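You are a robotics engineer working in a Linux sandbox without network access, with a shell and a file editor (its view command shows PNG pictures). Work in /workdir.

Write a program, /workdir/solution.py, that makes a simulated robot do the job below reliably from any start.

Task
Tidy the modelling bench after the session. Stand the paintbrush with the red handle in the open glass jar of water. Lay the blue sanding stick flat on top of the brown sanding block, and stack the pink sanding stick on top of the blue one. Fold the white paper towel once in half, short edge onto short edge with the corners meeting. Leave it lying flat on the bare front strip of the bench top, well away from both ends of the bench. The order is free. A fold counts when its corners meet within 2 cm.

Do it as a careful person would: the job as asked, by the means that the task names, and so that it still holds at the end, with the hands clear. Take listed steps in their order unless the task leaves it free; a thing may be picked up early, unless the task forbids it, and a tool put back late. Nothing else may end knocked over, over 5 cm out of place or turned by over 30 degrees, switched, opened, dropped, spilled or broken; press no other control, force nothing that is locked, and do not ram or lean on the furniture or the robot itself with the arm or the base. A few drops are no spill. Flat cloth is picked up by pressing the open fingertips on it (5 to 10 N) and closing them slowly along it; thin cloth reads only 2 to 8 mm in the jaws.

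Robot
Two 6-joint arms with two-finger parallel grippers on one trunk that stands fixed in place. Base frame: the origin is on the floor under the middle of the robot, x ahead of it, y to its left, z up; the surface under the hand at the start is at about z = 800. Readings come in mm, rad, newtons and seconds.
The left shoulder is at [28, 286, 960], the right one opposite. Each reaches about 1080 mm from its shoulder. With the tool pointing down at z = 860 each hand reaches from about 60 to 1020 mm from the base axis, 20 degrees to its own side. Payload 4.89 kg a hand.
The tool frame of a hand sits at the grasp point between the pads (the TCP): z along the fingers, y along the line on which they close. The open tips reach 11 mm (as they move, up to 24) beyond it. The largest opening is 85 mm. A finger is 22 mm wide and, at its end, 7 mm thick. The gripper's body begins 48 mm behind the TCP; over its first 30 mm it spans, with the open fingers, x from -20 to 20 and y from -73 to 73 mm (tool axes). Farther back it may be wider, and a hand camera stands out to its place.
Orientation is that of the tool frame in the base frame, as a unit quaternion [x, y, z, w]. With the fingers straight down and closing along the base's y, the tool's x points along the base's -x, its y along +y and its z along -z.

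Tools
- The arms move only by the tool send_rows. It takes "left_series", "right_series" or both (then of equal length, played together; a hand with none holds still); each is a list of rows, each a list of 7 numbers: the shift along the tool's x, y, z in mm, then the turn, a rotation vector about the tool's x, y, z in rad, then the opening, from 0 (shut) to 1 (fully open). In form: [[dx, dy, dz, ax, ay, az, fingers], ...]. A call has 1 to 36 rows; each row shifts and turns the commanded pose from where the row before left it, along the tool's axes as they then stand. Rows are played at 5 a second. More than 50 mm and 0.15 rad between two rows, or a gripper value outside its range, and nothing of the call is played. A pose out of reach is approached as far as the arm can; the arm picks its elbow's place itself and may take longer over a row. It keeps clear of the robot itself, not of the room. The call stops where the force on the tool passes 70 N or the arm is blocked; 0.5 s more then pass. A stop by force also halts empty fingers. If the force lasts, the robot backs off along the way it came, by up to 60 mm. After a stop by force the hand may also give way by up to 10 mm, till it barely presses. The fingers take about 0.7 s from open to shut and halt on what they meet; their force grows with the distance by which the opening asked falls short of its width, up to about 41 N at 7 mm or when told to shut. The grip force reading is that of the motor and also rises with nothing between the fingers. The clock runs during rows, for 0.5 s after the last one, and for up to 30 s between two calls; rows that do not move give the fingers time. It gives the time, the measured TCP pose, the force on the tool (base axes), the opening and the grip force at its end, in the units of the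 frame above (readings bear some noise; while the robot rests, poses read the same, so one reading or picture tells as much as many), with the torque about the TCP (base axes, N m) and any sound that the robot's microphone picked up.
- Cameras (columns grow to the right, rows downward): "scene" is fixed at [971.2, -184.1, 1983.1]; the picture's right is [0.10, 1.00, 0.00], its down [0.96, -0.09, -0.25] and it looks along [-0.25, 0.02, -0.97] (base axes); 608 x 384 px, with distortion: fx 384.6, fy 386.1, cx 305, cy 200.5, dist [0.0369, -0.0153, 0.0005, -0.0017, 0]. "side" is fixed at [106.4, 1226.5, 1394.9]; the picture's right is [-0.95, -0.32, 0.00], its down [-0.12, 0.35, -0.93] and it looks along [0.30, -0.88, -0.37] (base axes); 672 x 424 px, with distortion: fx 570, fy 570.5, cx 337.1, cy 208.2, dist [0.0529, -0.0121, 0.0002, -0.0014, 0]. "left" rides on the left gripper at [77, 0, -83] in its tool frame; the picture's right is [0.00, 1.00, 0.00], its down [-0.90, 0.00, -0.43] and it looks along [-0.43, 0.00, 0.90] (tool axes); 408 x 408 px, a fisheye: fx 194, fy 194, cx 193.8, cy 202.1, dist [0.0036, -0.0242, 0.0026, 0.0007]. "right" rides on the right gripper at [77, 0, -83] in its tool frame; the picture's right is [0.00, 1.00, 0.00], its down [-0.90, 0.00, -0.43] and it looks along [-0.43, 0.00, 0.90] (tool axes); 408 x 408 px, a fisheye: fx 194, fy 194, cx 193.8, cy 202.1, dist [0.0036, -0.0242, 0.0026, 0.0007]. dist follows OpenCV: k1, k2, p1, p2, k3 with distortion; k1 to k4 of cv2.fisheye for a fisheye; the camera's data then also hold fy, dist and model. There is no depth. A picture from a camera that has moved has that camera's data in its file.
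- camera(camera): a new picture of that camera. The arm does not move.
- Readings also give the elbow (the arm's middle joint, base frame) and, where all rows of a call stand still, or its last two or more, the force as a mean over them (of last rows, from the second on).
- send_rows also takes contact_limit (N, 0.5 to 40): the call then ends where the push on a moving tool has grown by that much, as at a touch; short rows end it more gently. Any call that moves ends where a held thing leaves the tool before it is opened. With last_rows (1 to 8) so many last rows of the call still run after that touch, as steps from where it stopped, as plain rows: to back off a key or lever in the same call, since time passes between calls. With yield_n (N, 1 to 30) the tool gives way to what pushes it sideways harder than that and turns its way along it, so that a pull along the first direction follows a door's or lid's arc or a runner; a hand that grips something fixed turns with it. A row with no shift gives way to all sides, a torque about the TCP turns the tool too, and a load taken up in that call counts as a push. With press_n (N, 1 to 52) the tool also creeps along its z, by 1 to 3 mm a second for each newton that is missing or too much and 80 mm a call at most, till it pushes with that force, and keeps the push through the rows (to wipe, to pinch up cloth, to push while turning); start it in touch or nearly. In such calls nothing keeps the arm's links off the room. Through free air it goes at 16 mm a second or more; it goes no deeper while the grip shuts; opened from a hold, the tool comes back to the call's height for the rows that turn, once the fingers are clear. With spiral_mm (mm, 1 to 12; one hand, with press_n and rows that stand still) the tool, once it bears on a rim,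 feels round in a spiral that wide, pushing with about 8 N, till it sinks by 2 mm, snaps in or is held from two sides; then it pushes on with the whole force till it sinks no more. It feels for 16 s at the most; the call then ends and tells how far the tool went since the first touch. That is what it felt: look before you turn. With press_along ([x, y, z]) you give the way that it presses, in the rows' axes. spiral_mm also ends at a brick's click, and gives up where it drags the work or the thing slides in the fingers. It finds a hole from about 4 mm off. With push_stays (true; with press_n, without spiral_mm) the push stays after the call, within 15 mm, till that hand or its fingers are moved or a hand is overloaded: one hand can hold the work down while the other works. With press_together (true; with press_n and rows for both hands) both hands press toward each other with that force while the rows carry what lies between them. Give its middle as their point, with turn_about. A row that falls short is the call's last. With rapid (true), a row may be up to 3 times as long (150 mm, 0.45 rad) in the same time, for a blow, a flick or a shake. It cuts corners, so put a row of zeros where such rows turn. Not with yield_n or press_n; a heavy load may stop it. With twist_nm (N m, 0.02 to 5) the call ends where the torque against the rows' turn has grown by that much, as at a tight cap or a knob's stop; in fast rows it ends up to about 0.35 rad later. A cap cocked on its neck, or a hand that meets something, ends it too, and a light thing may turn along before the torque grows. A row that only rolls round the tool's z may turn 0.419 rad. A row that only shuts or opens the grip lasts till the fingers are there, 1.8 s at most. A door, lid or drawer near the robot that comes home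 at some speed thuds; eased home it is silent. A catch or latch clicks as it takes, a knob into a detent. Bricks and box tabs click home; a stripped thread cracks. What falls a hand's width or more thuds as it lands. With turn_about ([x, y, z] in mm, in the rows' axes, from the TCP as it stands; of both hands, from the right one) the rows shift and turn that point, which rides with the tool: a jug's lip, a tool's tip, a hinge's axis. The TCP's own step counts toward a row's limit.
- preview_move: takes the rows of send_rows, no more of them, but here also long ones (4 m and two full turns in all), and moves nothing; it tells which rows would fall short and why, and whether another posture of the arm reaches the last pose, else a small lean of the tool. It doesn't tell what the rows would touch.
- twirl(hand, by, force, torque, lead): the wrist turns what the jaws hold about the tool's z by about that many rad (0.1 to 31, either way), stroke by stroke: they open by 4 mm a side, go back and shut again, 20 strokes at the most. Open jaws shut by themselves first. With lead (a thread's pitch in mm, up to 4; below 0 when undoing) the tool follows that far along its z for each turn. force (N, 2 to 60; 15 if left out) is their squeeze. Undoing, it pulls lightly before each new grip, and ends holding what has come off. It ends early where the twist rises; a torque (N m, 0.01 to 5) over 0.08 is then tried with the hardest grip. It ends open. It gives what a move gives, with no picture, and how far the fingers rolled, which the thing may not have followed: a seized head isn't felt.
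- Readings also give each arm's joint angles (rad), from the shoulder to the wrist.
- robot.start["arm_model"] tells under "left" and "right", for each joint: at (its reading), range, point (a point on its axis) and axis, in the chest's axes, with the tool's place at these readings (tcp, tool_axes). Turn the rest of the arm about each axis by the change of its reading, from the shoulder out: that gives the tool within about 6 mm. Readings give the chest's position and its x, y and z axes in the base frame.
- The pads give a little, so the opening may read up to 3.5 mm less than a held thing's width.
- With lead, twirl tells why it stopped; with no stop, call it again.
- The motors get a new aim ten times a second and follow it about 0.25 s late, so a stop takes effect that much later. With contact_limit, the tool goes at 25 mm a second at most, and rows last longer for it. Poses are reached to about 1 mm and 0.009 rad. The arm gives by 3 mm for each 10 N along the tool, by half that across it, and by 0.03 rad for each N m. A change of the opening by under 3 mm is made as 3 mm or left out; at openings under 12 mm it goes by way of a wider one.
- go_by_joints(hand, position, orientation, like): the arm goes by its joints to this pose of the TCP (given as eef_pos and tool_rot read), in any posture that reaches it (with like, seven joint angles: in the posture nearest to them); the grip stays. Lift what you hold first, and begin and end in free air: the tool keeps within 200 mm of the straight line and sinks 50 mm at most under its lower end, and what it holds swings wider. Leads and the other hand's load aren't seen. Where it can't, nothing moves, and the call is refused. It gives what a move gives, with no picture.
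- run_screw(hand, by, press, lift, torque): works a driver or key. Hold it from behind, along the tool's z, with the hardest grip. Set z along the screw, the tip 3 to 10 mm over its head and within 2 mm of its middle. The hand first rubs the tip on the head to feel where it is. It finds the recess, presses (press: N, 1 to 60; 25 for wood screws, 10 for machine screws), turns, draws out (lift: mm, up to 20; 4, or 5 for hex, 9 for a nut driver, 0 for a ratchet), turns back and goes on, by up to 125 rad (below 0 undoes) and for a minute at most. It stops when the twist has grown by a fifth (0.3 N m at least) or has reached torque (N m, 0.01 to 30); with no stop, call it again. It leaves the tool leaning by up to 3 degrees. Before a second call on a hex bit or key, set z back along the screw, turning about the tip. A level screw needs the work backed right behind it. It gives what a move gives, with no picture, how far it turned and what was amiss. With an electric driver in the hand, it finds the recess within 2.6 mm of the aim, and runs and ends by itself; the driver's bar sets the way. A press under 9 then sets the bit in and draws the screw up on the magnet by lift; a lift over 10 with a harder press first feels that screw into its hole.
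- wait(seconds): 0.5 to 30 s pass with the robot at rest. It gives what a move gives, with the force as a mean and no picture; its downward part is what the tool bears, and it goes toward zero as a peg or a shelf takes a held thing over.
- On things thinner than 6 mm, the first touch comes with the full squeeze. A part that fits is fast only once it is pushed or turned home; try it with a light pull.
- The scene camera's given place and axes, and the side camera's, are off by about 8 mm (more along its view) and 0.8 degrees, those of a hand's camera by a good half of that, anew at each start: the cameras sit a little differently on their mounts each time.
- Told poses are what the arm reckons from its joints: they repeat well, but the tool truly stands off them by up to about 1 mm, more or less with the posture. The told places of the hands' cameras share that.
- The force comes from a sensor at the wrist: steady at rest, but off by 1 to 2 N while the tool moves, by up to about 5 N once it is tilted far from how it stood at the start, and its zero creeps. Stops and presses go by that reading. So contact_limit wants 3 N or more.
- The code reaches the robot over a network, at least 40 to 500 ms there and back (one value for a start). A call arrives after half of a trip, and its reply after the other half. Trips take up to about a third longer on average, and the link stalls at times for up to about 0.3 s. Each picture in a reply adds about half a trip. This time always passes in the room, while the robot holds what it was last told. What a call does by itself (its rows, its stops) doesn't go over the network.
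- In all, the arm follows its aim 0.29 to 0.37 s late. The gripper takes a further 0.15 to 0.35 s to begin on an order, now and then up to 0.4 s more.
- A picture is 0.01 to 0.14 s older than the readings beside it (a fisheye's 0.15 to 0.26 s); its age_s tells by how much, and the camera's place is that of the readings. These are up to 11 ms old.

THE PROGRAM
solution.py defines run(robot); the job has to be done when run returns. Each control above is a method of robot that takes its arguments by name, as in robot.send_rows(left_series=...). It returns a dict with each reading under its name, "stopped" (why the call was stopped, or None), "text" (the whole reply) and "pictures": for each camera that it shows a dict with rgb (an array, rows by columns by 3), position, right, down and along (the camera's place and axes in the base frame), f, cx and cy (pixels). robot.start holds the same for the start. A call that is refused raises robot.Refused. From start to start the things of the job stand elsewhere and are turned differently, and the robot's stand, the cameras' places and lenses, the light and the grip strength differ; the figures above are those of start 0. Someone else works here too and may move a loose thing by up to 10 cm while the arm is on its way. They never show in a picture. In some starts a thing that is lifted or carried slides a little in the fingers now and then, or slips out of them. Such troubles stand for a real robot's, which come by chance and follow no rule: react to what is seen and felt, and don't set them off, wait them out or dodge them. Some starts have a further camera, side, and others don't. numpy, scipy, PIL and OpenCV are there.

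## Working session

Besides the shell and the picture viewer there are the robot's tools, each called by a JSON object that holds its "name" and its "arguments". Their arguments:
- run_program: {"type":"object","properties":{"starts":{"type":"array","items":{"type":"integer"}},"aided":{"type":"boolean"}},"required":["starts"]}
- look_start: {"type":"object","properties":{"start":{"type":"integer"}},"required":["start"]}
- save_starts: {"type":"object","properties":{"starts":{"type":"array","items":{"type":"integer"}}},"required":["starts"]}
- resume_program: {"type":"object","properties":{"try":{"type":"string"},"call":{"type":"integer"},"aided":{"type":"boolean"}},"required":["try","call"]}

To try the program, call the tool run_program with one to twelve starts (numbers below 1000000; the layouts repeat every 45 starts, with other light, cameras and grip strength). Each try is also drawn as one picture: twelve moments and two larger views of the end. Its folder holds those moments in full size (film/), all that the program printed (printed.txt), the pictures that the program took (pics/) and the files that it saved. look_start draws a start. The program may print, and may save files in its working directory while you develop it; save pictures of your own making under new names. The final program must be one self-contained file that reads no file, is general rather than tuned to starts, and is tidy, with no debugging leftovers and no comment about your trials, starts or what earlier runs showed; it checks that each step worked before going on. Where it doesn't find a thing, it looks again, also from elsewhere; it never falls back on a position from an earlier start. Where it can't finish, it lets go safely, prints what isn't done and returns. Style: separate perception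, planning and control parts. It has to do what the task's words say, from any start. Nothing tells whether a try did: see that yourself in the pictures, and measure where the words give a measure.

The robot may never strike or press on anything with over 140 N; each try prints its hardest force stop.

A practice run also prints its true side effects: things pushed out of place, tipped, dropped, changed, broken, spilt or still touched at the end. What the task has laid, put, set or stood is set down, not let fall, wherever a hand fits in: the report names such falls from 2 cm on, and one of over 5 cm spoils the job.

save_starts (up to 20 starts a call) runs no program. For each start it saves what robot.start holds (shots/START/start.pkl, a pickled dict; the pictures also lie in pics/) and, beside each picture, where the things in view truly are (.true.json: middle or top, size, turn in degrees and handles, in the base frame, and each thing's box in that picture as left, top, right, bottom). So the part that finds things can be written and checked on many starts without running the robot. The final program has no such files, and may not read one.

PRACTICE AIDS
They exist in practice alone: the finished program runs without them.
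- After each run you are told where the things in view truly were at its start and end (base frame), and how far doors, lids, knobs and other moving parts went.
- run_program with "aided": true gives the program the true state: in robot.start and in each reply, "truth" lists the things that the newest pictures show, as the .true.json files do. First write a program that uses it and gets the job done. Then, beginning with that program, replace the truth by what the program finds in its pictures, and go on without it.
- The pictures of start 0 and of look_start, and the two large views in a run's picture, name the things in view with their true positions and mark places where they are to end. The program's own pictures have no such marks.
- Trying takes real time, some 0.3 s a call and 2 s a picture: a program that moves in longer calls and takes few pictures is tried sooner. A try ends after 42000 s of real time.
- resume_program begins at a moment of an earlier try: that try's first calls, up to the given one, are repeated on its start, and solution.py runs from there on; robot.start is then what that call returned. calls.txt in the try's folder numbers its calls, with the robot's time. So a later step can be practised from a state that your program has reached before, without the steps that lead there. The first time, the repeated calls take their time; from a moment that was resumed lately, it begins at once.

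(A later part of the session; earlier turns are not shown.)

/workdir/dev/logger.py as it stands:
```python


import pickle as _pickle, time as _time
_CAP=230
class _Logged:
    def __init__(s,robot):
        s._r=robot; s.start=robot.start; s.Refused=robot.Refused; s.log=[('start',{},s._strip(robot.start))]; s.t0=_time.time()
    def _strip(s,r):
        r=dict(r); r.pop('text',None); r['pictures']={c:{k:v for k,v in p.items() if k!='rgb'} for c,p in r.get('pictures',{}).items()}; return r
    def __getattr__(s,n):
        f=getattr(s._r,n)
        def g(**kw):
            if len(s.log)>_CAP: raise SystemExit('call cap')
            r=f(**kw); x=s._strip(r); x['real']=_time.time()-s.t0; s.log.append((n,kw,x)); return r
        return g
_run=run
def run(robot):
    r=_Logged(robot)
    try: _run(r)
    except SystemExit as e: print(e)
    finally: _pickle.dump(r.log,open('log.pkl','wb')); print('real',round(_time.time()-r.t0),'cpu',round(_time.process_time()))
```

```bash
cd /workdir; cat src/b_shapes.py src/b_eyes.py
```

```text
def rectangle(length, width, height, counts, corner=0.0):
    """Rows of a point and the outward direction there; counts are for a long and for a short side."""
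    xs, ys = (((np.arange(count) + 0.5) / count - 0.5) * (side - 2 * corner) for count, side in zip(counts, (length, width)))
    return np.array([(x, side * width / 2, height, 0, side, 0) for side in (-1, 1) for x in xs]
                    + [(side * length / 2, y, height, side, 0, 0) for side in (-1, 1) for y in ys])


class Shape:
    """How a thing looks: its edges, the tint in which it stands out and by about how much, and its colour.

    The colour is given as ranges of red - green, blue - green and green, set against the white bench;
    at least share of the body must show it. The shape looks the same after a turn by period.
    Shadows and clutter seem to show its edges as clearly as chance.
    """

    def __init__(self, edges, width, tint, contrast, colour=None, share=0.6, period=np.pi, chance=0.0):
        self.edges, self.width, self.period, self.chance = np.float32(edges), width, period, chance
        self.tint, self.contrast, self.colour, self.share = tint, contrast, colour, share
        self.middle = (self.edges[:, :3].min(0) + self.edges[:, :3].max(0)) / 2
        self.sides = [self.edges[:, 4] > 0, self.edges[:, 4] < 0]

    def outline(self, eyes):
        """The edge points and their outward directions, for each place of the camera in the thing's frame."""
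        return self.edges[None, :, :3], self.edges[None, :, 3:]

    def marks(self, view, poses, margin=0.0):
        """For each pose and edge point: from -1 to 1 how clear the edge is there, and whether the place is in view."""
        seen = np.float32(inverse(view.pose) @ poses)
        axes, origins = seen[:, :3, :3].transpose(0, 2, 1), seen[:, None, :3, 3]
        points, outward = self.outline(-origins @ seen[:, :3, :3])
        points, outward = points @ axes + origins, outward @ axes
        gap = np.maximum(np.linalg.norm(points, axis=-1, keepdims=True) * (1.3 / view.focal[0]), np.float32(margin))
        image = view.tinted(self.tint)
        inside = view.pixels(points - outward * np.minimum(gap, np.float32(self.width / 2)))
        outside = view.pixels(points + outward * gap)
        marks = np.tanh((sample(image, inside) - sample(image, outside)) / self.contrast)
        return marks, view.shows(inside) & view.shows(outside)

    def score(self, views, poses, margin=0.0, alike=False):
        """How well each pose suits the views. Poses that are much alike are all judged by the same edge points."""
        scores = np.zeros(len(poses))
        for view, first in itertools.product(views, range(0, len(poses), 1000)):
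            marks, shown = self.marks(view, poses[first:first + 1000], margin)
            scores[first:first + 1000] += np.mean(marks * (shown.mean(0) if alike else shown), 1)
        return scores / len(views)

    def quality(self, view, pose):
        """From 0 to 1, how surely the view shows the thing at pose: both flanks, and its colour between them."""
        (marks,), (shown,) = self.marks(view, pose[None])
        if min(shown[side].mean() for side in self.sides) < 0.3:
            return 0.0
        points, outward = self.outline(np.float32(inverse(pose) @ view.pose)[None, None, :3, 3])
        inside = np.concatenate([(points - inset * self.width * outward)[0] for inset in (0.15, 0.3)])
        body = view.colours_at(apply(pose, inside)) - view.white(apply(pose, self.middle))
        body = body @ np.array([[1, 0, 0], [-1, -1, 1], [0, 1, 0]])
        low, high = np.array(self.colour).T
        if np.all((low < body) & (body < high), 1).sum() < self.share * max(len(body), 1):
            return 0.0
        return max(min(marks[side & shown].mean() for side in self.sides) - self.chance, 0.0)


class Solid(Shape):
    """A box whose sides have the colour of its top: where they face the camera, it ends at their foot."""

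    def outline(self, eyes):
        points, outward = super().outline(eyes)
        facing = np.sum((eyes - points) * outward, -1, keepdims=True) > 0
        return np.where(facing, points * np.float32((1, 1, 0)), points), outward


class Rod(Shape):
    """A thing that is round about its x; its edges along y turn with the camera."""

    def outline(self, eyes):
        along = np.float32((1, 0, 0))
        across = unit(np.cross(eyes, along))
        x, y, _, out_x, out_y, _ = self.edges.T[:, None, :, None]
        return x * along + y * across, out_x * along + out_y * across


class Sheet(Shape):
    """The towel, open or folded; both halves of each flank have to show, and both ends."""

    def __init__(self, length):
        super().__init__(rectangle(length, TOWEL[1], 2.0, (int(length / 5), 36)), min(length, TOWEL[1]),
                         (-0.25, 1, -0.5), 0.03, ((-0.08, 0.06), (-0.09, 0.06), (-0.6, 0.2)), 0.75)
        self.sides = [side & (self.edges[:, 0] * way > 0) for side in self.sides for way in (-1, 1)]
        self.sides += [self.edges[:, 3] > 0, self.edges[:, 3] < 0]


def brush_edges():
    """The red handle and the tan bristles, and their ends against the metal ferrule."""
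    profile = (-187, -160, -130, -105, -80, -42, -16, -11, -4), (1.7, 2.2, 2.8, 3.5, 3.9, 3.2, 2.7, 3.5, 1.9)
    sides = [(x, side * np.interp(x, *profile), 0, 0, side, 0)
             for x in np.r_[np.linspace(-184, -45, 22), -14, -11, -8, -5] for side in (-1, 1)]
    ends = [(x, y, 0, way, 0, 0) for x, way in ((-BRUSH_LENGTH, -1), (-42, 1), (-16.5, -1), (-1.5, 1)) for y in (-0.6, 0, 0.6)]
    return sides + ends


def mat_edges():
    """The dark mat's rim and the white squares printed on its middle."""
    parts = [rectangle(*MAT, (20, 28), corner=15)]
    for size, way in ((203.2, -1), (152.4, 1), (101.6, -1), (50.8, 1)):
        parts.append(rectangle(size, size, MAT[2], [int(size / 20)] * 2) * (1, 1, 1, way, way, way))
    return np.concatenate(parts)


def disc(radius, height):
    return [(radius * np.cos(a), radius * np.sin(a), height, np.cos(a), np.sin(a), 0) for a in np.arange(40) * np.pi / 20]


SHAPES = {
    "mat": Shape(mat_edges(), 25.0, (-0.33, -0.33, -0.33), 0.4),
    "block": Solid(rectangle(*BLOCK, (18, 12)), BLOCK[1], (1, 0, -1), 0.4, ((0.05, 0.4), (-0.6, -0.12), (-1.1, 0.2)), 0.35),
    "blue": Shape(rectangle(138.7, 18.0, STICK[2], (20, 7)), STICK[1], (-1, 0, 1), 0.25, ((-0.4, -0.05), (0.03, 0.35), (-1.2, 0.1)), 0.2),
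    "pink": Shape(rectangle(139.3, 18.6, STICK[2], (20, 7)), STICK[1], (1, -1.9, 0.9), 0.15, ((0.06, 0.33), (-0.12, 0.12), (-0.8, 0.15)), 0.3),
    "brush": Rod(brush_edges(), 5.0, (1, -1, 0), 0.3, ((0.12, 0.9), (-0.12, 0.15), (-1.9, -0.3)), 0.4, 2 * np.pi),
    "jar": Shape(disc(28.0, 41.5), 56.0, (-1.1, 0.25, 0.75), 0.05, ((-0.13, -0.01), (-0.05, 0.07), (-0.8, -0.08)), 0.6, 0.0, 0.17),
    "towel": Sheet(TOWEL[0]),
}


def climb(score, spread, rounds=14, count=160, doubt=0.001):
    """The step that maximises score(steps, progress), found by sampling ever closer around the best ones."""
    random = np.random.default_rng(0)
    mean, covariance = np.zeros(len(spread)), np.eye(len(spread))
    for progress in np.linspace(0, 1, rounds):
        tries = mean + random.standard_normal((count, len(spread))) @ np.linalg.cholesky(covariance).T
        # Where the pictures tell nothing, the first guess stands.
        scores = score(tries * spread, progress) - doubt * np.sum((tries * (np.asarray(spread) > 0)) ** 2, 1)
        best = tries[np.argsort(-scores)[:count // 8]] - mean
        mean, covariance = mean + best.mean(0), (covariance + best.T @ best / len(best)) / 2
    return mean * spread


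def fit(shape, views, guess, spread, rounds=14, pivot=None, doubt=0.001, margin=0.0):
    """The frame near guess that suits the views best; spread is about how far off it may be, in its own axes."""
    pivot = frame(shape.middle if pivot is None else pivot)

    def poses(steps):
        return guess @ pivot @ nudges(steps) @ inverse(pivot)

    def score(steps, progress):
        return shape.score(views, poses(steps), max(max(spread[:2]) * 0.02 ** progress, margin), True)

    return poses(climb(score, spread, rounds, doubt=doubt)[None])[0]


def fit_held(shape, view, guess, grip):
    """The frame of a held thing, which may have slid along its x or pivoted about the point grip."""
    pivot = frame(grip)
    steps = np.array([(x, 0, 0, 0, pitch, 0) for x in np.arange(-30, 30.5) for pitch in np.arange(-24, 25) * 0.025])
    centred = fit(shape, [view], guess, (0, 1.5, 0, 0, 0, 0.012), 8, grip, 0.004, 1.2)
    poses = centred @ pivot @ nudges(steps) @ inverse(pivot)
    scores = np.mean([shape.marks(view, poses, margin)[0].mean(1) for margin in (0, 1.5)], 0)
    scores -= 0.05 * np.tanh(np.abs(steps[:, 4]) / 0.1) + 0.05 * np.tanh(np.abs(steps[:, 0]) / 12)
    return poses[scores.argmax()]


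SEARCH_RADIUS = 190.0


def likely_spots(shape, view, plane, around=None):
    """Places on a level plane above the bench's frame that stand out in the shape's tint, anywhere or around a point."""
    pitch = float(np.clip(shape.width / 6, 2.5, 12))
    grid = np.stack(np.meshgrid(*(np.arange(*span, pitch) for span in BENCH_AREA), [shape.middle[2]]), -1)[:, :, 0]
    pixels = view.pixels(apply(inverse(view.pose) @ plane, grid))
    top, shown = sample(view.tinted(shape.tint), pixels), np.float32(view.shows(pixels))

    def blurred(size):
        return cv2.GaussianBlur(top * shown, (0, 0), size / pitch) / (cv2.GaussianBlur(shown, (0, 0), size / pitch) + 1e-6)

    response = blurred(shape.width / 5 + 1) - blurred(shape.width * 0.6 + 4)
    likely = (shown > 0) & np.all([box_distance(grid, box) > 45 for box in KEEP_OUT], 0)
    if around is not None:
        likely &= np.linalg.norm((apply(plane, grid) - around)[..., :2], axis=-1) < SEARCH_RADIUS
    if isinstance(shape, Sheet):
        likely &= np.abs(grid[..., 0]) < STRIP_HALF[0] + 20
    if shape.width < 50:
        likely &= response == ndimage.maximum_filter(response, 3)
    order = np.argsort(-response[likely])[:1200 if isinstance(shape, Sheet) else 200]
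    return apply(plane, grid[likely][order])


def best_placings(shape, views, spots, count):
    """Level frames of the shape, with its middle at one of the spots, that suit the views; they differ clearly."""
    if len(spots) == 0:
        return []
    radius = np.linalg.norm(shape.edges[:, :3] - shape.middle, axis=1).max()
    margin = min(shape.width / 3 + 1, 12.0)
    yaws = np.linspace(0, shape.period, int(shape.period * radius / (1.6 * margin)) + 1, endpoint=False)
    poses = nudges(np.array([(*spot, 0, 0, yaw) for spot in spots for yaw in yaws])) @ frame(-shape.middle)
    scores = shape.score(views, poses, margin)
    ends = poses[:, :3, 3] + poses[:, :3, 0] * radius
    placings = []
    for _ in range(count):
        best = scores.argmax()
        placings.append(fit(shape, views, poses[best], (max(margin, radius / 6), margin, 0, 0, 0, margin / radius * (shape.period > 0)), 12))
        scores[np.linalg.norm(ends - ends[best], axis=1) < 40] = -1
    return placings


def mount_errors(views, mat):
    """From each hand's views of the mat: how far its camera sits from the told place, and where the mat is."""
    def poses(steps):
        return {"left": nudges(steps[:, :6]), "right": nudges(steps[:, 6:12])}, mat @ nudges(steps[:, 12:])

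    def score(steps, progress):
        errors, mats = poses(steps)
        return np.mean([SHAPES["mat"].score([view], view.pose @ np.linalg.inv(view.pose @ errors[hand]) @ mats, 8 * 0.001 ** progress, True)
                        for hand in HANDS for view in views[hand]], 0)

    errors, mats = poses(climb(score, (4, 4, 4, 0.01, 0.01, 0.01) * 2 + (5, 5, 0, 0, 0, 0.01), 60, 240, 0.0002)[None])
    return {hand: errors[hand][0] for hand in HANDS}, mats[0]
SURE = 0.25  # the least quality at which a thing counts as seen


# The heights above the bench at which a thing's frame is looked for; the first is the usual one.
LEVELS = {"block": (MAT[2],), "jar": (0,), "towel": (0,), "brush": (BRUSH_RADIUS,), "blue": (0, 18, 32), "pink": (0, 18, 40)}
LONG_THINGS = ("blue", "pink", "brush")
BRUSH_AT_REST = (24.5, JAR_FLOOR + 0.5, 0.56)  # leaning on the jar's rim


def closeness(shape, view, pose):
    """From 0 to 1, how much a view can tell about a thing at pose."""
    distance = np.linalg.norm(apply(pose, shape.middle) - view.pose[:3, 3])
    return min(1.0, (330 / distance) ** 2) * shape.marks(view, pose[None])[1].mean()


def support(shape, views, pose):
    return sum(shape.quality(view, pose) * closeness(shape, view, pose) for view in views)


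def agreed(shape, views, pose):
    """Whether a thing shows from two sides; what only looks like it from one place does not count."""
    return len(views) == 1 or sum(shape.quality(view, pose) > SURE / 2 for view in views) > 1


class Eyes:
    """Takes pictures and finds the things of the job in them. What is not seen is given as None."""

    def __init__(self, robot):
        self.robot = robot
        pictures = robot.start["pictures"]
        self.mounts = {hand: inverse(tool_pose(robot.start, hand)) @ camera_pose(pictures[hand]) for hand in HANDS}
        self.errors = dict.fromkeys(HANDS, np.eye(4))
        self.bench = None

    def view(self, camera, picture, readings):
        told = camera_pose(picture)
        if camera not in HANDS:
            return View(picture, told)
        return View(picture, told @ self.errors[camera], told @ inverse(self.mounts[camera]), readings[camera + "_grip_width"])

    def look(self, camera, readings):
        return self.view(camera, self.robot.camera(camera=camera)["pictures"][camera], readings)

    def rough_bench(self, views):
        """The bench's frame, to within a few centimetres, from where the mat shows."""
        mat = SHAPES["mat"]
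        poses = nudges(np.array(list(itertools.product(
            np.arange(500, 1150, 14), np.arange(-400, 400, 14), [BENCH_Z], [0], [0], np.arange(-3, 4) * 0.07))))
        scores = mat.score(views, poses, 14)
        if scores.max() < 0.15:
            return None
        return fit(mat, views, poses[scores.argmax()], (8, 8, 0, 0, 0, 0.04), margin=12) @ inverse(frame(MAT_ON_BENCH))

    def calibrate(self, views, rough_bench):
        """Corrects the hands' cameras, and their views, by these views of the mat, and places the bench exactly."""
        every = views["left"] + views["right"]
        mat = fit(SHAPES["mat"], every, rough_bench @ frame(MAT_ON_BENCH), (14, 14, 0, 0, 0, 0.04), margin=6)
        errors, mat = mount_errors(views, mat)
        corrected = {view: view.pose @ errors[hand] for hand in HANDS for view in views[hand]}
        scores = [[SHAPES["mat"].score([view], (view.pose @ inverse(corrected[view]) @ mat)[None])[0] for view in views[hand]]
                  for hand in HANDS]
        if np.mean(scores, 1).min() < SURE:
            raise Trouble("the cutting mat does not show clearly")
        for view, pose in corrected.items():
            view.pose = pose
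        self.errors = {hand: self.errors[hand] @ errors[hand] for hand in HANDS}
        self.bench = mat @ inverse(frame(MAT_ON_BENCH))

    def track(self, name, views, guess):
        """The thing's frame if it lies about at guess, in the same plane."""
        shape = SHAPES[name]
        pose = fit(shape, views, guess, (6, 5, 0, 0, 0, 0.05 * (shape.period > 0)))
        return pose if max(shape.quality(view, pose) for view in views) > SURE else None

    def search(self, name, views, around=None):
        """The thing's frame, wherever on the bench, or around a point, the views show it."""
        shape = SHAPES[name]
        found = [(pose, level == LEVELS[name][0]) for view in views for level in LEVELS[name]
                 for pose in best_placings(shape, [view], likely_spots(shape, view, raised(self.bench, level), around), 3)
                 if shape.quality(view, pose) > SURE]
        ranked = sorted(((support(shape, views, pose) * (1 if usual else 0.9), usual, pose) for pose, usual in found),
                        key=lambda option: -option[0])
        for backing, usual, pose in ranked[:4]:
            near = [view for view in views if closeness(shape, view, pose) > 0.3] or views
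            pose = self.track(name, near, pose) if backing > SURE else None
            if pose is not None and name in LONG_THINGS and len(near) > 1:
                free = fit(shape, near, pose, (6, 6, 8, 0.03 * (name != "brush"), 0.1, 0.04), 28)
                if not usual or shape.score(near, np.array([free, pose])) @ (1, -1) > 0.08:
                    pose = free
            if pose is not None and agreed(shape, near, pose):
                return pose
        return None

    def held(self, name, view, grasp):
        """The grasp as the hand's camera shows it now: the thing may have slid or pivoted in the fingers."""
        shape = SHAPES[name]
        grip = apply(grasp, (0, 0, tip_reach(shape.width))) * (1, 0, 0)
        pose = fit_held(shape, view, view.tool @ inverse(grasp), grip)
        return inverse(pose) @ view.tool if shape.marks(view, pose[None], 1.5)[0].mean() > SURE else None

    def standing_brush(self, views, jar):
        """The brush's frame if it stands in the jar."""
        shape = SHAPES["brush"]
        poses = np.array([brush_in_jar(jar, heading, *BRUSH_AT_REST) for heading in np.arange(0, 2 * np.pi, 0.03)])
        pose = fit(shape, views, poses[shape.score(views, poses, 3).argmax()], (2, 3, 3, 0, 0.04, 0.04))
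        return pose if max(shape.quality(view, pose) for view in views) > 0.45 else None

    def brush(self, views, around, jar):
        """The brush's frame, standing in the jar or lying around a point; it cannot lie where the jar stands."""
        pose = self.standing_brush(views, jar)
        if pose is None:
            pose = self.search("brush", views, around)
            if pose is not None and np.linalg.norm((apply(pose, SHAPES["brush"].edges[:, :3]) - jar[:3, 3])[:, :2], axis=1).min() < JAR_RADIUS - 5:
                return None
        return pose

    def folded_towel(self, views, guess):
        """The towel's frame if it lies about at guess and is no longer than its two halves laid on each other."""
        for shape in map(Sheet, TOWEL[0] / 2 - np.array((24, 18, 30, 12, 36, 6, 42))):  # the fold's shaded back hardly shows
            pose = fit(shape, views, guess, (10, 8, 0, 0, 0, 0.06))
            if max(shape.quality(view, pose) for view in views) > SURE * 0.7:
                return pose
        return None
```

```bash
cd /workdir; cat src/c_plan.py; cat dev/build.sh; cat dev/keep.sh
```

```text
def other_hand(hand):
    return HANDS[1 - HANDS.index(hand)]


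def backed_off(pose, distance):
    return shifted(pose, -pose[:3, 2] * distance)


class Handling:
    """How a long, thin thing is taken from the bench. A grasp is the tool's frame in the thing's frame."""

    def __init__(self, width, opening, squeeze, ends, floor, spare, choices):
        self.width, self.opening, self.squeeze, self.floor, self.spare = width, opening, squeeze, floor, spare
        self.spine = np.array([(x, 0, floor + 4) for x in np.linspace(*ends, 9)])
        self.costs = np.array([choice[0] for choice in choices])
        # The jaws may come down askew; shutting, they line the thing up.
        self.approaches = np.array([self.grasp(x, yaw + skew, lean) for _, x, yaw, skew, lean in choices])
        self.grasps = np.array([self.grasp(x, yaw, lean) for _, x, yaw, _, lean in choices])

    def grasp(self, x, yaw, lean):
        """The fingertips' lowest corners stay just above what the thing lies on."""
        height = self.floor + self.spare + FINGER_HALF_WIDTH * abs(np.sin(lean))
        return tool_at((x, 0, height), tool_axes(yaw, lean), self.width)

    def load(self, grasp):
        """Spheres in the tool's frame that cover the held thing."""
        return np.c_[apply(inverse(grasp), self.spine), np.full(len(self.spine), 10.0)]

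    def crowding(self, thing, others):
        """For each approach, a cost if an open finger would come down on one of the other things' points."""
        others = others[others[:, 2] > thing[2, 3] + self.floor + 0.5]
        tips = np.array([(x, side * (self.opening / 2 + 4), tip_reach(self.opening), 0) for x in (-7, 7) for side in (-1, 1)])
        tips = placed_spheres(thing @ self.approaches, tips)
        gaps = np.linalg.norm(tips[:, :, None, :2] - others[:, :2], axis=-1).min((1, 2), initial=99)
        return np.clip(14 - gaps, 0, 8) * 0.6


# Leaning the tool along a stick lengthens the arm's reach.
STICK_HANDLING = Handling(STICK[1], 44.0, 11.0, (-STICK[0] / 2, STICK[0] / 2), 0.0, 1.0, [
    (abs(lean) * (4 if lean > 0 else 6) + abs(x) / 20, x, yaw, 0, lean)
    for yaw in (0, np.pi) for lean in (0, 0.15, 0.3, 0.45, -0.15, -0.3) for x in (0, 15, -15, 30, -30)])
# The brush is held behind its middle, the camera towards the bristles.
BRUSH_HANDLING = Handling(6.0, 26.0, 3.5, (-BRUSH_LENGTH, 0), -BRUSH_RADIUS, 0.1, [
    (abs(lean - 0.3) * 3 + min(abs(x + 110) / 12, 2) + abs(skew) * 6, x, 0, skew, lean)
    for lean in (0.3, 0, 0.5, -0.3) for x in (-110, -120, -132, -90, -60) for skew in (0, 0.2, -0.2)])
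HANDLINGS = {"blue": STICK_HANDLING, "pink": STICK_HANDLING, "brush": BRUSH_HANDLING}
RELAY_COST = 2.5
SAFE_HEIGHT = 95.0
# The brush on its way into the jar: its tip's offset from the jar's axis, its tip's height, and its slant.
DIP_STAGES = [(0, JAR_HEIGHT + 35, 0.33), (0, JAR_HEIGHT + 13, 0.33), (0, JAR_HEIGHT - 5, 0.33), (12, 22, 0.36), (14, JAR_FLOOR + 3, 0.38)]


def top_points(name, pose):
    """Points that cover a thing's upper face."""
    if name == "brush":
        return apply(pose, [(x, 0, BRUSH_RADIUS) for x in np.linspace(-BRUSH_LENGTH, 0, 30)])
    size = {"block": BLOCK, "towel": TOWEL, "jar": (100, 100, JAR_HEIGHT)}.get(name, STICK)
    return apply(pose, footprint(size, 7.0) + UP * size[2])


def rests_on(stick, base, height, along, across):
    """Whether a stick lies level at this height above the frame base, within along and across of its middle."""
    x, y, z = (inverse(base) @ stick)[:3, 3]
    return abs(stick[2, 2]) > np.cos(0.1) and abs(z - height) < 4 and abs(x) < along and abs(y) < across


def stacked(upper, lower):
    """Whether one stick lies squarely on the other."""
    return rests_on(upper, lower, STICK[2], 18, 5) and abs(wrap(yaw_of(upper) - yaw_of(lower), np.pi)) < 0.12


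def stands(brush):
    return brush[2, 0] < -0.6


def shift_between(a, b):
    """How far a hand's width of a thing has gone from one frame to the other."""
    return apart(a, b) + 60 * abs(wrap(yaw_of(a) - yaw_of(b)))


def places_on_block(block):
    """(cost, frame) for a stick on the middle of the block, best along it."""
    top = raised(block, BLOCK[2])
    return [(abs(np.sin(yaw)) * 2, top @ level_frame(0, 0, 0, yaw)) for yaw in np.arange(24) * np.pi / 12]


def places_on_stick(stick):
    return [(0.0, raised(stick, STICK[2]) @ level_frame(0, 0, 0, yaw)) for yaw in (0, np.pi)]


PINCH_OPENING = 52.0
PINCH_INSET = 16.0   # from the towel's long edges
PINCH_AIM = -2.0     # along the towel: the half that ends on top loses less length in the fold


def towel_grips(crease, height, opening=0.0, lean=0.0):
    """Each hand's pose with its fingertips above the frame crease, closing along its x, the camera outward."""
    poses = {}
    for hand, side in zip(HANDS, (1, -1)):
        axes = turn((0, lean, 0)) @ tool_axes(side * np.pi / 2)
        poses[hand] = crease @ tool_at((0, side * (TOWEL[1] / 2 - PINCH_INSET), height), axes, opening)
    return poses


def fold_paths(place, hang):
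    """Each hand's path that lays the towel, its halves hanging this far, down as a folded sheet around place.

    The ends are first dragged lightly over the bench until both trail, or one of them might roll under.
    """
    profile = (-185, -170, -35, 44), (hang + 12, hang + 1, hang - 16, 8)
    xs = np.interp(PATH_SHARES, (0, 1), (profile[0][0], profile[0][-1]))
    grips = [towel_grips(place @ frame((x, 0, 0)), np.interp(x, *profile), lean=0.7 * share) for x, share in zip(xs, PATH_SHARES)]
    return {hand: np.array([grip[hand] for grip in grips]) for hand in HANDS}


class Planner:
    """Chooses grasps, places and routes that the arms can reach and that keep clear of the room."""

    def __init__(self, start):
        chest = np.array(start["chest position"])
        self.arms = {hand: Arm(hand, start["arm_model"][hand], chest) for hand in HANDS}
        self.bench = None
        self.jar = None
        self.brush_in_jar = False
        self.random = np.random.default_rng(0)

    def home(self, hand):
        """Where a hand waits, clear of the other arm's work."""
        side = self.arms[hand].side
        return frame((400, side * 520, BENCH_Z + 270), tool_axes(np.pi + side * 0.3))

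    # ---- room to move

    def can_follow(self, hand, track):
        """Whether the arm reaches the end of a track without having to wind its wrist round."""
        joints, slack, _ = self.arms[hand].solve(track)
        return slack[-1] > 0.025 and np.abs(np.diff(joints[:, 5])).max(initial=0) < 1.0

    def clearance(self, hand, poses, opening, load=None, other=None):
        """For each pose, how far arm and load stay from everything; far below zero if it is out of reach."""
        poses = np.asarray(poses)
        arm = self.arms[hand]
        result = np.full(len(poses), -1000.0)
        reached = arm.solve(poses)[1] > 0.01
        if not reached.any():
            return result
        wrist, forearm, rest = arm.spheres(poses[reached], opening)
        bulky = wrist[:, wrist[0, :, 3] > 12]
        if load is not None:
            wrist = np.concatenate([wrist, placed_spheres(poses[reached], load)], 1)
        moving = np.concatenate([wrist, forearm], 1)
        gaps = [(self.room_distance(moving[..., :3]) - moving[..., 3]).min(1),
                (bulky[..., 2] - bulky[..., 3]).min(1) - BENCH_Z + 10, sphere_gap(wrist, rest)]
        if other is not None:
            others = other[reached] if other.ndim == 3 else other[None]
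            their_arm = np.concatenate(self.arms[other_hand(hand)].spheres(others, FULL_OPENING), 1)
            gaps.append(sphere_gap(moving[:, moving[0, :, 3] > 9], their_arm[:, their_arm[0, :, 3] > 12]) - 10)
        result[reached] = np.minimum.reduce(gaps)
        return result

    def room_distance(self, points):
        distances = [box_distance(points, box) for box in STAND]
        if self.bench is not None:
            on_bench = apply(inverse(self.bench), points)
            distances += [box_distance(on_bench, box) for box in KEEP_OUT]
        if self.jar is not None:
            off = points - self.jar[:3, 3]
            beside = np.linalg.norm(off[..., :2], axis=-1)
            # The jar's place is known better than the furniture's, so it needs less margin.
            distances.append(np.hypot(np.maximum(beside - JAR_RADIUS, 0), np.maximum(off[..., 2] - JAR_HEIGHT, 0)) + 6)
            if self.brush_in_jar:
                distances.append(np.hypot(np.maximum(beside - 90, 0), np.maximum(off[..., 2] - BRUSH_LENGTH, 0)))
        return np.minimum.reduce(distances)

    def penalty(self, hand, poses, opening):
        """For each pose, a cost of working there: nothing where there is room, endless where there is none."""
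        poses = np.asarray(poses)
        flat = poses.reshape(-1, 4, 4)
        gap = self.clearance(hand, flat, opening, other=self.home(other_hand(hand)))
        joints, slack, _ = self.arms[hand].solve(flat)
        cost = np.maximum(0, 30 - gap) / 10 + np.maximum(0, 0.2 - slack) * 6 + np.maximum(0, 0.65 - joints[:, 2]) * 5
        return np.where((gap < 10) | (slack < 0.05) | (joints[:, 2] < 0.38), np.inf, cost).reshape(poses.shape[:-2])

    def visit_penalty(self, hand, poses, opening):
        """The penalty for coming down to each pose from above."""
        above = np.array(poses)
        above[..., 2, 3] += 75
        return np.maximum(self.penalty(hand, poses, opening), self.penalty(hand, above, opening))

    def routes(self, starts, goals, opening, load=None):
        """Moves, each with the rows of one hand or both, that take the hands to their goals."""
        if len(goals) == 2:
            together = {hand: self.route(hand, starts[hand], goals[hand], opening) for hand in HANDS}
            rows = np.arange(max(map(len, together.values())))
            left, right = (track[np.minimum(rows, len(track) - 1)] for track in together.values())
            if self.clearance("left", left, opening, other=right).min() > -5:
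                return [together]
        for order in itertools.permutations(goals):
            poses, moves = dict(starts), []
            try:
                for hand in order:
                    moves.append({hand: self.route(hand, poses[hand], goals[hand], opening, load, poses[other_hand(hand)])})
                    poses[hand] = goals[hand]
                return moves
            except NoWay:
                continue
        raise NoWay("there is no free way for the " + " and the ".join(goals) + " hand")

    def route(self, hand, start, goal, opening, load=None, other=None):
        """The rows from start to goal: up to a safe height, across, and down."""
        step = 45.0 if load is None else 35.0
        ends = self.clearance(hand, [start, goal], opening, load, other)
        needed = min(12.0, ends[ends > -999].min(initial=15) - 3)
        for across in self.crossings(hand, start, goal, opening, load):
            spin = self.arms[hand].solve(across)[0][:, 5]
            if np.abs(np.diff(spin)).max() > 1.0:
                continue
            legs = [blend(start, across[0]), across, blend(across[-1], goal)]
            if min(self.clearance(hand, leg, opening, load, other).min() for leg in legs) >= needed:
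                moving = [leg for leg in legs if np.abs(leg - leg[0]).max() > 1e-3] or legs[:1]
                return np.concatenate([in_rows(leg, step) for leg in moving])
        raise NoWay(f"no free way for the {hand} hand")

    def crossings(self, hand, start, goal, opening, load):
        """Paths from above start to above goal, the best first. A load goes low over the bare strip if it can."""
        low_points = np.array([(0, 0, tip_reach(opening), 0)] if load is None else load)

        def lifted(path, extra, may_go_low=False):
            points = placed_spheres(path, low_points)[..., :3]
            floor = self.carrying_height(points) if may_go_low else SAFE_HEIGHT
            height = path[:, 2, 3] + np.maximum(BENCH_Z + floor + extra - points[..., 2], 0).max(1)
            height = ndimage.uniform_filter1d(ndimage.maximum_filter1d(height, 5, mode="nearest"), 5, mode="nearest")
            return np.array([raised(pose, z - pose[2, 3]) for pose, z in zip(path, height)])

        def lane(x):
            return [np.r_[x, end[1:3, 3]] for end in (start, goal)]

        windings = (0, 1, -1)
        if load is not None and abs(start[1, 3] - goal[1, 3]) > 120:
            for x, winding in itertools.product((50, 0, 100), windings):
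                yield lifted(blend(start, goal, lane(self.bench[0, 3] + x), winding), 0, True)
        for extra in (0, 55, 125):
            for winding in windings:
                yield lifted(blend(start, goal, (), winding), extra, load is not None)
            yield lifted(self.arms[hand].swing(start, goal), extra)
            for x, winding in itertools.product((480, 580), windings):
                yield lifted(blend(start, goal, lane(x), winding), extra)

    def carrying_height(self, points):
        """How high above the bench these points of a load have to be."""
        on_bench = apply(inverse(self.bench), points)
        heights = np.where(on_bench[..., 0] < STRIP_HALF[0] + 20, 35.0, 62.0)
        near_jar = self.jar is None or np.linalg.norm((points - self.jar[:3, 3])[..., :2], axis=-1) < 120
        return np.where(near_jar, SAFE_HEIGHT, heights)

    def viewpoint(self, hand, point, height=220.0, yaw=np.pi):
        """A pose from which the hand's camera looks down on point, its fingers out of the way."""
        outward = unit((point - self.arms[hand].base) * (1, 1, 0))
        costs, poses = [], []
        for swing, lean, out, up in itertools.product(np.arange(-6, 6) * np.pi / 6, (0, 0.25, 0.5), (0, -60, 60, -120, 120, -200), (0, 60)):
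            camera_side = turn(UP * (yaw + swing))[:, 0]
            tip = np.r_[point[:2], BENCH_Z + height + up] + outward * out - camera_side * 25
            poses.append(tool_at(tip, tool_axes(yaw + swing, np.sign(camera_side @ outward) * lean)))
            costs.append(abs(swing) * 0.5 + lean * 2 + (abs(out) + up) / 60)
        costs = costs + self.penalty(hand, poses, FULL_OPENING)
        if not np.isfinite(costs.min()):
            raise NoWay(f"no place for the {hand} hand to look from")
        return poses[costs.argmin()]

    # ---- errands: taking a thing from where it lies to where it belongs

    def errand(self, handling, thing, others, finish, relays, setbacks):
        """(hand, approach, grasp, relay): the best way to take thing so that the errand can be finished.

        finish(hand, grasps) gives the cost of finishing with each grasp. Where it is better to lay the
        thing down first, on one of the (cost, frame) relays, and to take it anew, relay is that frame.
        The more setbacks there have been, the more the choice varies.
        """
        def by_hand(cost):
            return np.array([cost(hand) for hand in HANDS])

        def taking(place):
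            return by_hand(lambda hand: self.visit_penalty(hand, place @ handling.approaches, handling.opening)) + handling.costs

        take = taking(thing) + handling.crowding(thing, others) + self.random.random(len(handling.costs)) * setbacks
        onward = by_hand(lambda hand: finish(hand, handling.grasps))
        best, chosen = take + onward, None
        for cost, relay in sorted(relays, key=lambda option: option[0]):
            if take.min() + RELAY_COST + cost + (onward + handling.costs).min() >= best.min():
                break
            lay = by_hand(lambda hand: self.visit_penalty(hand, relay @ handling.grasps, handling.opening))
            total = take + lay + RELAY_COST + cost + (taking(relay) + onward).min()
            if total.min() < best.min():
                best, chosen = total, relay
        if not np.isfinite(best.min()):
            raise NoWay("no hand can take it there")
        hand, index = np.unravel_index(best.argmin(), best.shape)
        return HANDS[hand], handling.approaches[index], handling.grasps[index], chosen

    def relays(self, handling, side, others):
        """(cost, frame) of free places on the front strip, on this side (1: left), to lay a thing down."""
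        places = []
        middle = frame(-handling.spine.mean(0) * (1, 0, 0) - UP * handling.floor)
        for x, y, yaw in itertools.product((0, 50, -50), (170, 230, 290, 360), np.arange(8) * np.pi / 4):
            place = self.bench @ level_frame(x, 50 + side * y, 0, yaw) @ middle
            spine = apply(place, handling.spine)
            free = np.linalg.norm(spine[:, None, :2] - others[:, :2], axis=-1).min(initial=99) > 45
            if free and np.abs(apply(inverse(self.bench), spine)[:, 0]).max() < STRIP_HALF[0] - 8:
                places.append((abs(x) / 200 + (y - 170) / 200, place))
        return places

    def best_place(self, hand, handling, grasps, places):
        """For each grasp, the least cost of laying the thing on one of the (cost, frame) places, and that frame."""
        frames = np.array([place for _, place in places])
        costs = self.visit_penalty(hand, frames[None] @ np.asarray(grasps)[:, None], handling.opening)
        costs = costs + [cost for cost, _ in places]
        return costs.min(1), frames[costs.argmin(1)]

    def beside(self, hand, goal, width):
        """A pose above goal and a little aside, from where the camera sees a thing of this width past the held stick."""
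        back = -unit(goal[:3, 0] * (1, 1, 0))
        poses = [shifted(goal, goal[:3, 1] * side * (width / 2 + 32) + back * away + UP * 55) for away in (35, 0) for side in (1, -1)]
        poses.append(raised(goal, 70))
        return poses[(self.penalty(hand, poses, STICK[1]) + (0, 0, 1, 1, 9)).argmin()]

    def dip_heading(self, hand, grasps):
        """For each grasp, the least cost of standing the brush in the jar, and the side to do it from."""
        towards_base = self.arms[hand].base - self.jar[:3, 3]
        swings = np.arange(-8, 8) * np.pi / 8
        headings = np.arctan2(towards_base[1], towards_base[0]) + swings
        distinct, index = np.unique(grasps, axis=0, return_inverse=True)
        stages = np.array([[brush_in_jar(self.jar, heading, *DIP_STAGES[k]) for k in (0, -1)] for heading in headings])
        costs = self.penalty(hand, stages[None] @ distinct[:, None, None], BRUSH_HANDLING.opening).max(2)
        costs = costs + np.abs(swings) * 0.3 + 3.0 * (hand == "left")
        return costs.min(1)[index.ravel()], headings[costs.argmin(1)][index.ravel()]


# build.sh [dev|teach]: final solution, or with the logging wrapper, or with truth filling in for perception misses too
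cd /workdir; cat src/a_common.py src/b_view.py src/b_shapes.py src/b_eyes.py src/c_kin.py src/c_plan.py src/d_control.py src/e_job.py > solution.py
[ "$1" = teach ] && cat dev/teacher.py >> solution.py
[ -n "$1" ] && cat dev/logger.py >> solution.py
[ -n "$2" ] && cat $2 >> solution.py
python -c "import ast;ast.parse(open('/workdir/solution.py').read())"
# keep.sh NNN : copy a run's pictures where a restart does not remove them
for d in /workdir/runs/$1_*; do mkdir -p /workdir/keep/$(basename $d); cp -n $d/pics/* /workdir/keep/$(basename $d)/ 2>/dev/null; done; du -sh /workdir/keep
```

```bash
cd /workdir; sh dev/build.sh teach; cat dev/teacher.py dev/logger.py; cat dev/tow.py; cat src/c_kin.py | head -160
```

```text
_NAMES={'blue':'medium sanding stick','pink':'fine sanding stick','block':'coarse sanding block','towel':'paper towel','brush':'wide brush','jar':'rinse jar'}
def _true(robot,name,like=None):
    for _,_,r in reversed(robot.log):
        for t in r.get('truth',[]):
            if t['name']==_NAMES[name]:
                if name=='towel':
                    c=np.array(t['own_corners']); e=c[1]-c[0]+c[2]-c[3]; m=c.mean(0)
                    return level_frame(m[0],m[1],800,np.arctan2(e[1],e[0])),t
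                f=level_frame(*t['centre'],np.radians(t['yaw']))
                if name=='brush': return f@frame((BRUSH_LENGTH/2,0,0)),t
                f=raised(f,-t['size'][2]/2)
                if like is not None and (name=='jar' or abs(wrap(yaw_of(f)-yaw_of(like)))>np.pi/2): f=f@level_frame(0,0,0,np.pi if name!='jar' else yaw_of(like)-yaw_of(f))
                return f,t
class Eyes(Eyes):
    def _judge(s,what,name,got,like=None):
        f,t=_true(s.robot,name,like if got is None else got)
        err=None if got is None else np.linalg.norm(f[:3,3]-got[:3,3])+(0 if name=='jar' else 60*abs(wrap(yaw_of(f)-yaw_of(got))))
        if err is None or err>6:
            print('MISS',len(s.robot.log)-1,what,name,None if got is None else (round(err),np.round(got[:3,3]).tolist())); return f
        return got
    def track(s,name,views,guess): return s._judge('track',name,super().track(name,views,guess),guess)
    def search(s,name,views,*a,**k): return s._judge('search',name,super().search(name,views,*a,**k))
    def standing_brush(s,views,jar):
        got=super().standing_brush(views,jar); up=_true(s.robot,'brush')[1]['centre'][2]>860
        if up!=(got is not None): print('MISS',len(s.robot.log)-1,'standing',up); return brush_in_jar(jar,0,*BRUSH_AT_REST) if up else None
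        return got
    def folded_towel(s,views,guess):
        got=super().folded_towel(views,guess)
        if got is None: print('MISS',len(s.robot.log)-1,'folded'); return guess
        return got


import pickle as _pickle, time as _time
_CAP=230
class _Logged:
    def __init__(s,robot):
        s._r=robot; s.start=robot.start; s.Refused=robot.Refused; s.log=[('start',{},s._strip(robot.start))]; s.t0=_time.time()
    def _strip(s,r):
        r=dict(r); r.pop('text',None); r['pictures']={c:{k:v for k,v in p.items() if k!='rgb'} for c,p in r.get('pictures',{}).items()}; return r
    def __getattr__(s,n):
        f=getattr(s._r,n)
        def g(**kw):
            if len(s.log)>_CAP: raise SystemExit('call cap')
            r=f(**kw); x=s._strip(r); x['real']=_time.time()-s.t0; s.log.append((n,kw,x)); return r
        return g
_run=run
def run(robot):
    r=_Logged(robot)
    try: _run(r)
    except SystemExit as e: print(e)
    finally: _pickle.dump(r.log,open('log.pkl','wb')); print('real',round(_time.time()-r.t0),'cpu',round(_time.process_time()))
import pickle,glob,sys,numpy as np
for d in sorted(sum((glob.glob(f'/workdir/runs/{a}*') for a in sys.argv[1:]),[])):
  L=pickle.load(open(d+'/log.pkl','rb'))
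  for i,(n,kw,rep) in enumerate(L):
    if kw.get('press_n') and kw['left_series'][-1][6]==0:
        print(d[14:],i,rep['left_grip_width'],rep['right_grip_width'])
        for k in range(0,7):
            if i+k>=len(L): break
            r=L[i+k][2]; t=[t for t in r['truth'] if t['name']=='paper towel']
            if not t or 'right_eef_pos' not in r: continue
            t=t[0]; c=np.array(t['own_corners']); hx=np.array([r['right_eef_pos'][0],r['left_eef_pos'][0]])
            print(f"   hand {np.int32(r['right_eef_pos'])} near {np.int32(c[[0,3],0]-hx)}z{np.int32(c[[0,3],2]-800)} far {np.int32(c[[1,2],0]-hx)}z{np.int32(c[[1,2],2]-800)} top {t['top_z']}")
# ======================================================================================
# 3. Planning
# ======================================================================================

PATH_SHARES = np.linspace(0, 1, 41)
ROW_TURN = 0.135


class Arm:
    """Kinematics of one arm in its elbow-up posture, for stacks of tool frames."""

    def __init__(self, hand, model, chest):
        point = np.array(model["point"]) + chest
        across = np.array(model["axis"][1])
        in_plane = point - np.outer(point @ across, across)
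        self.side = 1.0 if hand == "left" else -1.0
        self.base = point[0]
        self.upper = np.linalg.norm(in_plane[3] - in_plane[1])
        self.fore = np.linalg.norm(in_plane[4] - in_plane[3])
        self.offset = abs((point[5] - point[0]) @ across)
        self.wrist = np.linalg.norm(np.cross(point[5] - point[6], model["axis"][6]))
        self.tool = abs((np.array(model["tcp"]) + chest - point[5]) @ model["axis"][6])
        self.limits = np.array(model["range"])[[0, 1, 3, 4, 5, 6]]
        self.limits[2] = 0.12, 2.84  # neither stretched out nor folded up

    def solve(self, poses):
        """Joint angles, their least distance from a limit, and the places of the joints."""
        x, z = poses[:, :3, 0], poses[:, :3, 2]
        wrist3 = poses[:, :3, 3] - self.tool * z
        out = wrist3 - self.base
        radius = np.hypot(out[:, 0], out[:, 1])
        heading = np.arctan2(out[:, 1], out[:, 0]) + self.side * np.arcsin(np.minimum(self.offset / radius, 1))
        ahead = np.stack([np.cos(heading), np.sin(heading), 0 * heading], 1)
        across = np.cross(UP, ahead)
        link = unit(np.cross(z, across))
        wrist2 = wrist3 - self.wrist * link
        far, high = np.sum((wrist2 - self.base) * ahead, 1), wrist2[:, 2] - self.base[2]
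        bend = (far ** 2 + high ** 2 - self.upper ** 2 - self.fore ** 2) / (2 * self.upper * self.fore)
        elbow = np.arccos(np.clip(bend, -1, 1))
        shoulder = np.arctan2(far, high) - np.arctan2(self.fore * np.sin(elbow), self.upper + self.fore * np.cos(elbow))
        pitch = np.arctan2(-link[:, 2], np.sum(link * ahead, 1))
        roll = np.arcsin(np.clip(np.sum(z * across, 1), -1, 1))
        spin = np.arctan2(np.sum(np.cross(link, x) * z, 1), -np.sum(link * x, 1))
        joints = np.stack([-self.side * heading, shoulder, elbow, shoulder + elbow - pitch,
                           np.pi / 2 + self.side * roll, self.side * spin], 1)
        slack = np.minimum(joints - self.limits[:, 0], self.limits[:, 1] - joints).min(1)
        slack = np.minimum.reduce([slack, 1.0 - np.abs(roll), (radius - 1.4 * self.offset) / self.offset])
        elbow_at = self.base + self.upper * (ahead * np.sin(shoulder)[:, None] + UP * np.cos(shoulder)[:, None])
        outward = self.side * self.offset * across
        return joints, slack, (outward, elbow_at, wrist2, wrist3)

    def tool_frame(self, joints):
        """The tool's frame at these joint angles."""
        turned, shoulder, elbow, wrist, roll, spin = joints
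        ahead = turn(-UP * self.side * turned)[:, 0]
        across = np.cross(UP, ahead)
        link = turn(across * (shoulder + elbow - wrist)) @ ahead
        z = turn(link * self.side * (roll - np.pi / 2)) @ np.cross(across, link)
        x = turn(-z * self.side * spin) @ -link
        wrist1 = self.base + turn(across * shoulder) @ UP * self.upper + turn(across * (shoulder + elbow)) @ UP * self.fore
        tcp = wrist1 - self.side * self.offset * across + self.wrist * link + self.tool * z
        return frame(tcp, np.column_stack([x, np.cross(z, x), z]))

    def spheres(self, poses, opening):
        """Spheres (pose, sphere, xyz and radius) that cover hand and wrist, the forearm, and the rest."""
        outward, elbow, wrist2, wrist3 = self.solve(poses)[2]

        def chain(start, end, radii):
            centres = start[:, None] + (end - start)[:, None] * np.linspace(0, 1, len(radii))[:, None]
            return np.dstack([centres, np.broadcast_to(radii, centres.shape[:2])])

        base = np.broadcast_to(self.base, elbow.shape)
        hand = [placed_spheres(poses, hand_spheres(opening)), chain(wrist3, wrist2, (55, 55))]
        forearm = [chain(wrist2 + outward / 2, wrist2 + outward, (46, 60)),
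                   chain(wrist2 + outward, elbow, (46, 46, 46, 46, 50, 68))]
        rest = [chain(base - UP * 140, base, (72, 64, 66)), chain(base - outward, elbow - outward, (72, 55, 52, 52, 55, 72))]
        return [np.concatenate(part, 1) for part in (hand, forearm, rest)]

    def swing(self, start, goal):
        """A path from start to goal with all joints turning evenly."""
        first, last = self.solve(np.array([start, goal]))[0]
        return np.array([self.tool_frame(first + (last - first) * share) for share in PATH_SHARES])


def hand_spheres(opening):
    """Spheres (x, y, z, radius) in the tool's frame that cover fingers, body and camera."""
    half, tip = opening / 2, tip_reach(opening)
    knuckle = 48 + opening / 8
    spheres = [(0, 0, -70, 32), (0, 0, -100, 42), (0, 0, -140, 42), (0, 0, -190, 46), (0, 0, -275, 45),
               (85, 0, -92, 27), (55, 0, -112, 18)]
    for side in (-1, 1):
        spheres += [(x, side * (half + 4), tip - depth, 7) for x in (-6, 6) for depth in (7, 20)]
        spheres += [(0, side * (half + 8), tip - 36, 15), (0, side * (half + 20), tip - 52, 18),
                    (0, side * (half + 20 + knuckle) / 2, -48, 19), (0, side * knuckle, -68, 19)]
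    return np.array(spheres, float)


def placed_spheres(poses, spheres):
    centres = np.einsum("nij,kj->nki", poses[:, :3, :3], spheres[:, :3]) + poses[:, None, :3, 3]
    return np.dstack([centres, np.broadcast_to(spheres[:, 3], centres.shape[:2])])


def sphere_gap(these, those):
    """For each pose, the least gap between two sets of spheres."""
    between = np.linalg.norm(these[:, :, None, :3] - those[:, None, :, :3], axis=-1)
    return (between - these[:, :, None, 3] - those[:, None, :, 3]).min((1, 2))


def split_axes(axes):
    """Tool axes as a yaw with the fingers down, followed by a swing about a level axis."""
    pivot = np.cross(-UP, axes[:, 2])
    swing = unit(pivot) * np.arctan2(np.linalg.norm(pivot), -axes[2, 2])
    upright = turn(-swing) @ axes
    return yaw_of(upright), upright.T @ swing


def blend(start, goal, corners=(), winding=0):
    """A path from start to goal by way of corners; winding adds whole turns about the vertical."""
    (yaw0, swing0), (yaw1, swing1) = split_axes(start[:3, :3]), split_axes(goal[:3, :3])
    yaw = wrap(yaw1 - yaw0) + 2 * np.pi * winding
    stops = np.array([start[:3, 3], *corners, goal[:3, 3]])
    way = np.r_[0, np.cumsum(np.linalg.norm(np.diff(stops, axis=0), axis=1) + 1e-6)]
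    places = np.column_stack([np.interp(PATH_SHARES * way[-1], way, column) for column in stops.T])
    return np.array([frame(place, tool_axes(yaw0 + yaw * share) @ turn(swing0 + (swing1 - swing0) * share))
                     for place, share in zip(places, PATH_SHARES)])


def in_rows(path, step):
    """Frames, one a row and at most step apart, that follow a path; they speed up and slow down gently."""
    turns = Rotation.from_matrix(path[:, :3, :3])
    lengths = np.maximum(np.linalg.norm(np.diff(path[:, :3, 3], axis=0), axis=1) / step,
                         (turns[:-1].inv() * turns[1:]).magnitude() / ROW_TURN)
    way = np.r_[0, np.cumsum(lengths + 1e-9)]
    for count in itertools.count(1):
        speed = np.minimum(np.minimum(np.arange(count), np.arange(count)[::-1]) + 1, 3.0)
        if speed.sum() / speed.max() >= way[-1] and count >= min(2 * way[-1], 5):
            break
    marks = np.minimum(np.cumsum(speed) / speed.sum(), 1) * way[-1]
    places = np.column_stack([np.interp(marks, way, column) for column in path[:, :3, 3].T])
    return np.array([frame(place, axes) for place, axes in zip(places, Slerp(way, turns)(marks).as_matrix())])


def glide(start, goal, step):
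    """The rows of a straight move."""
    return in_rows(blend(start, goal), step)
```

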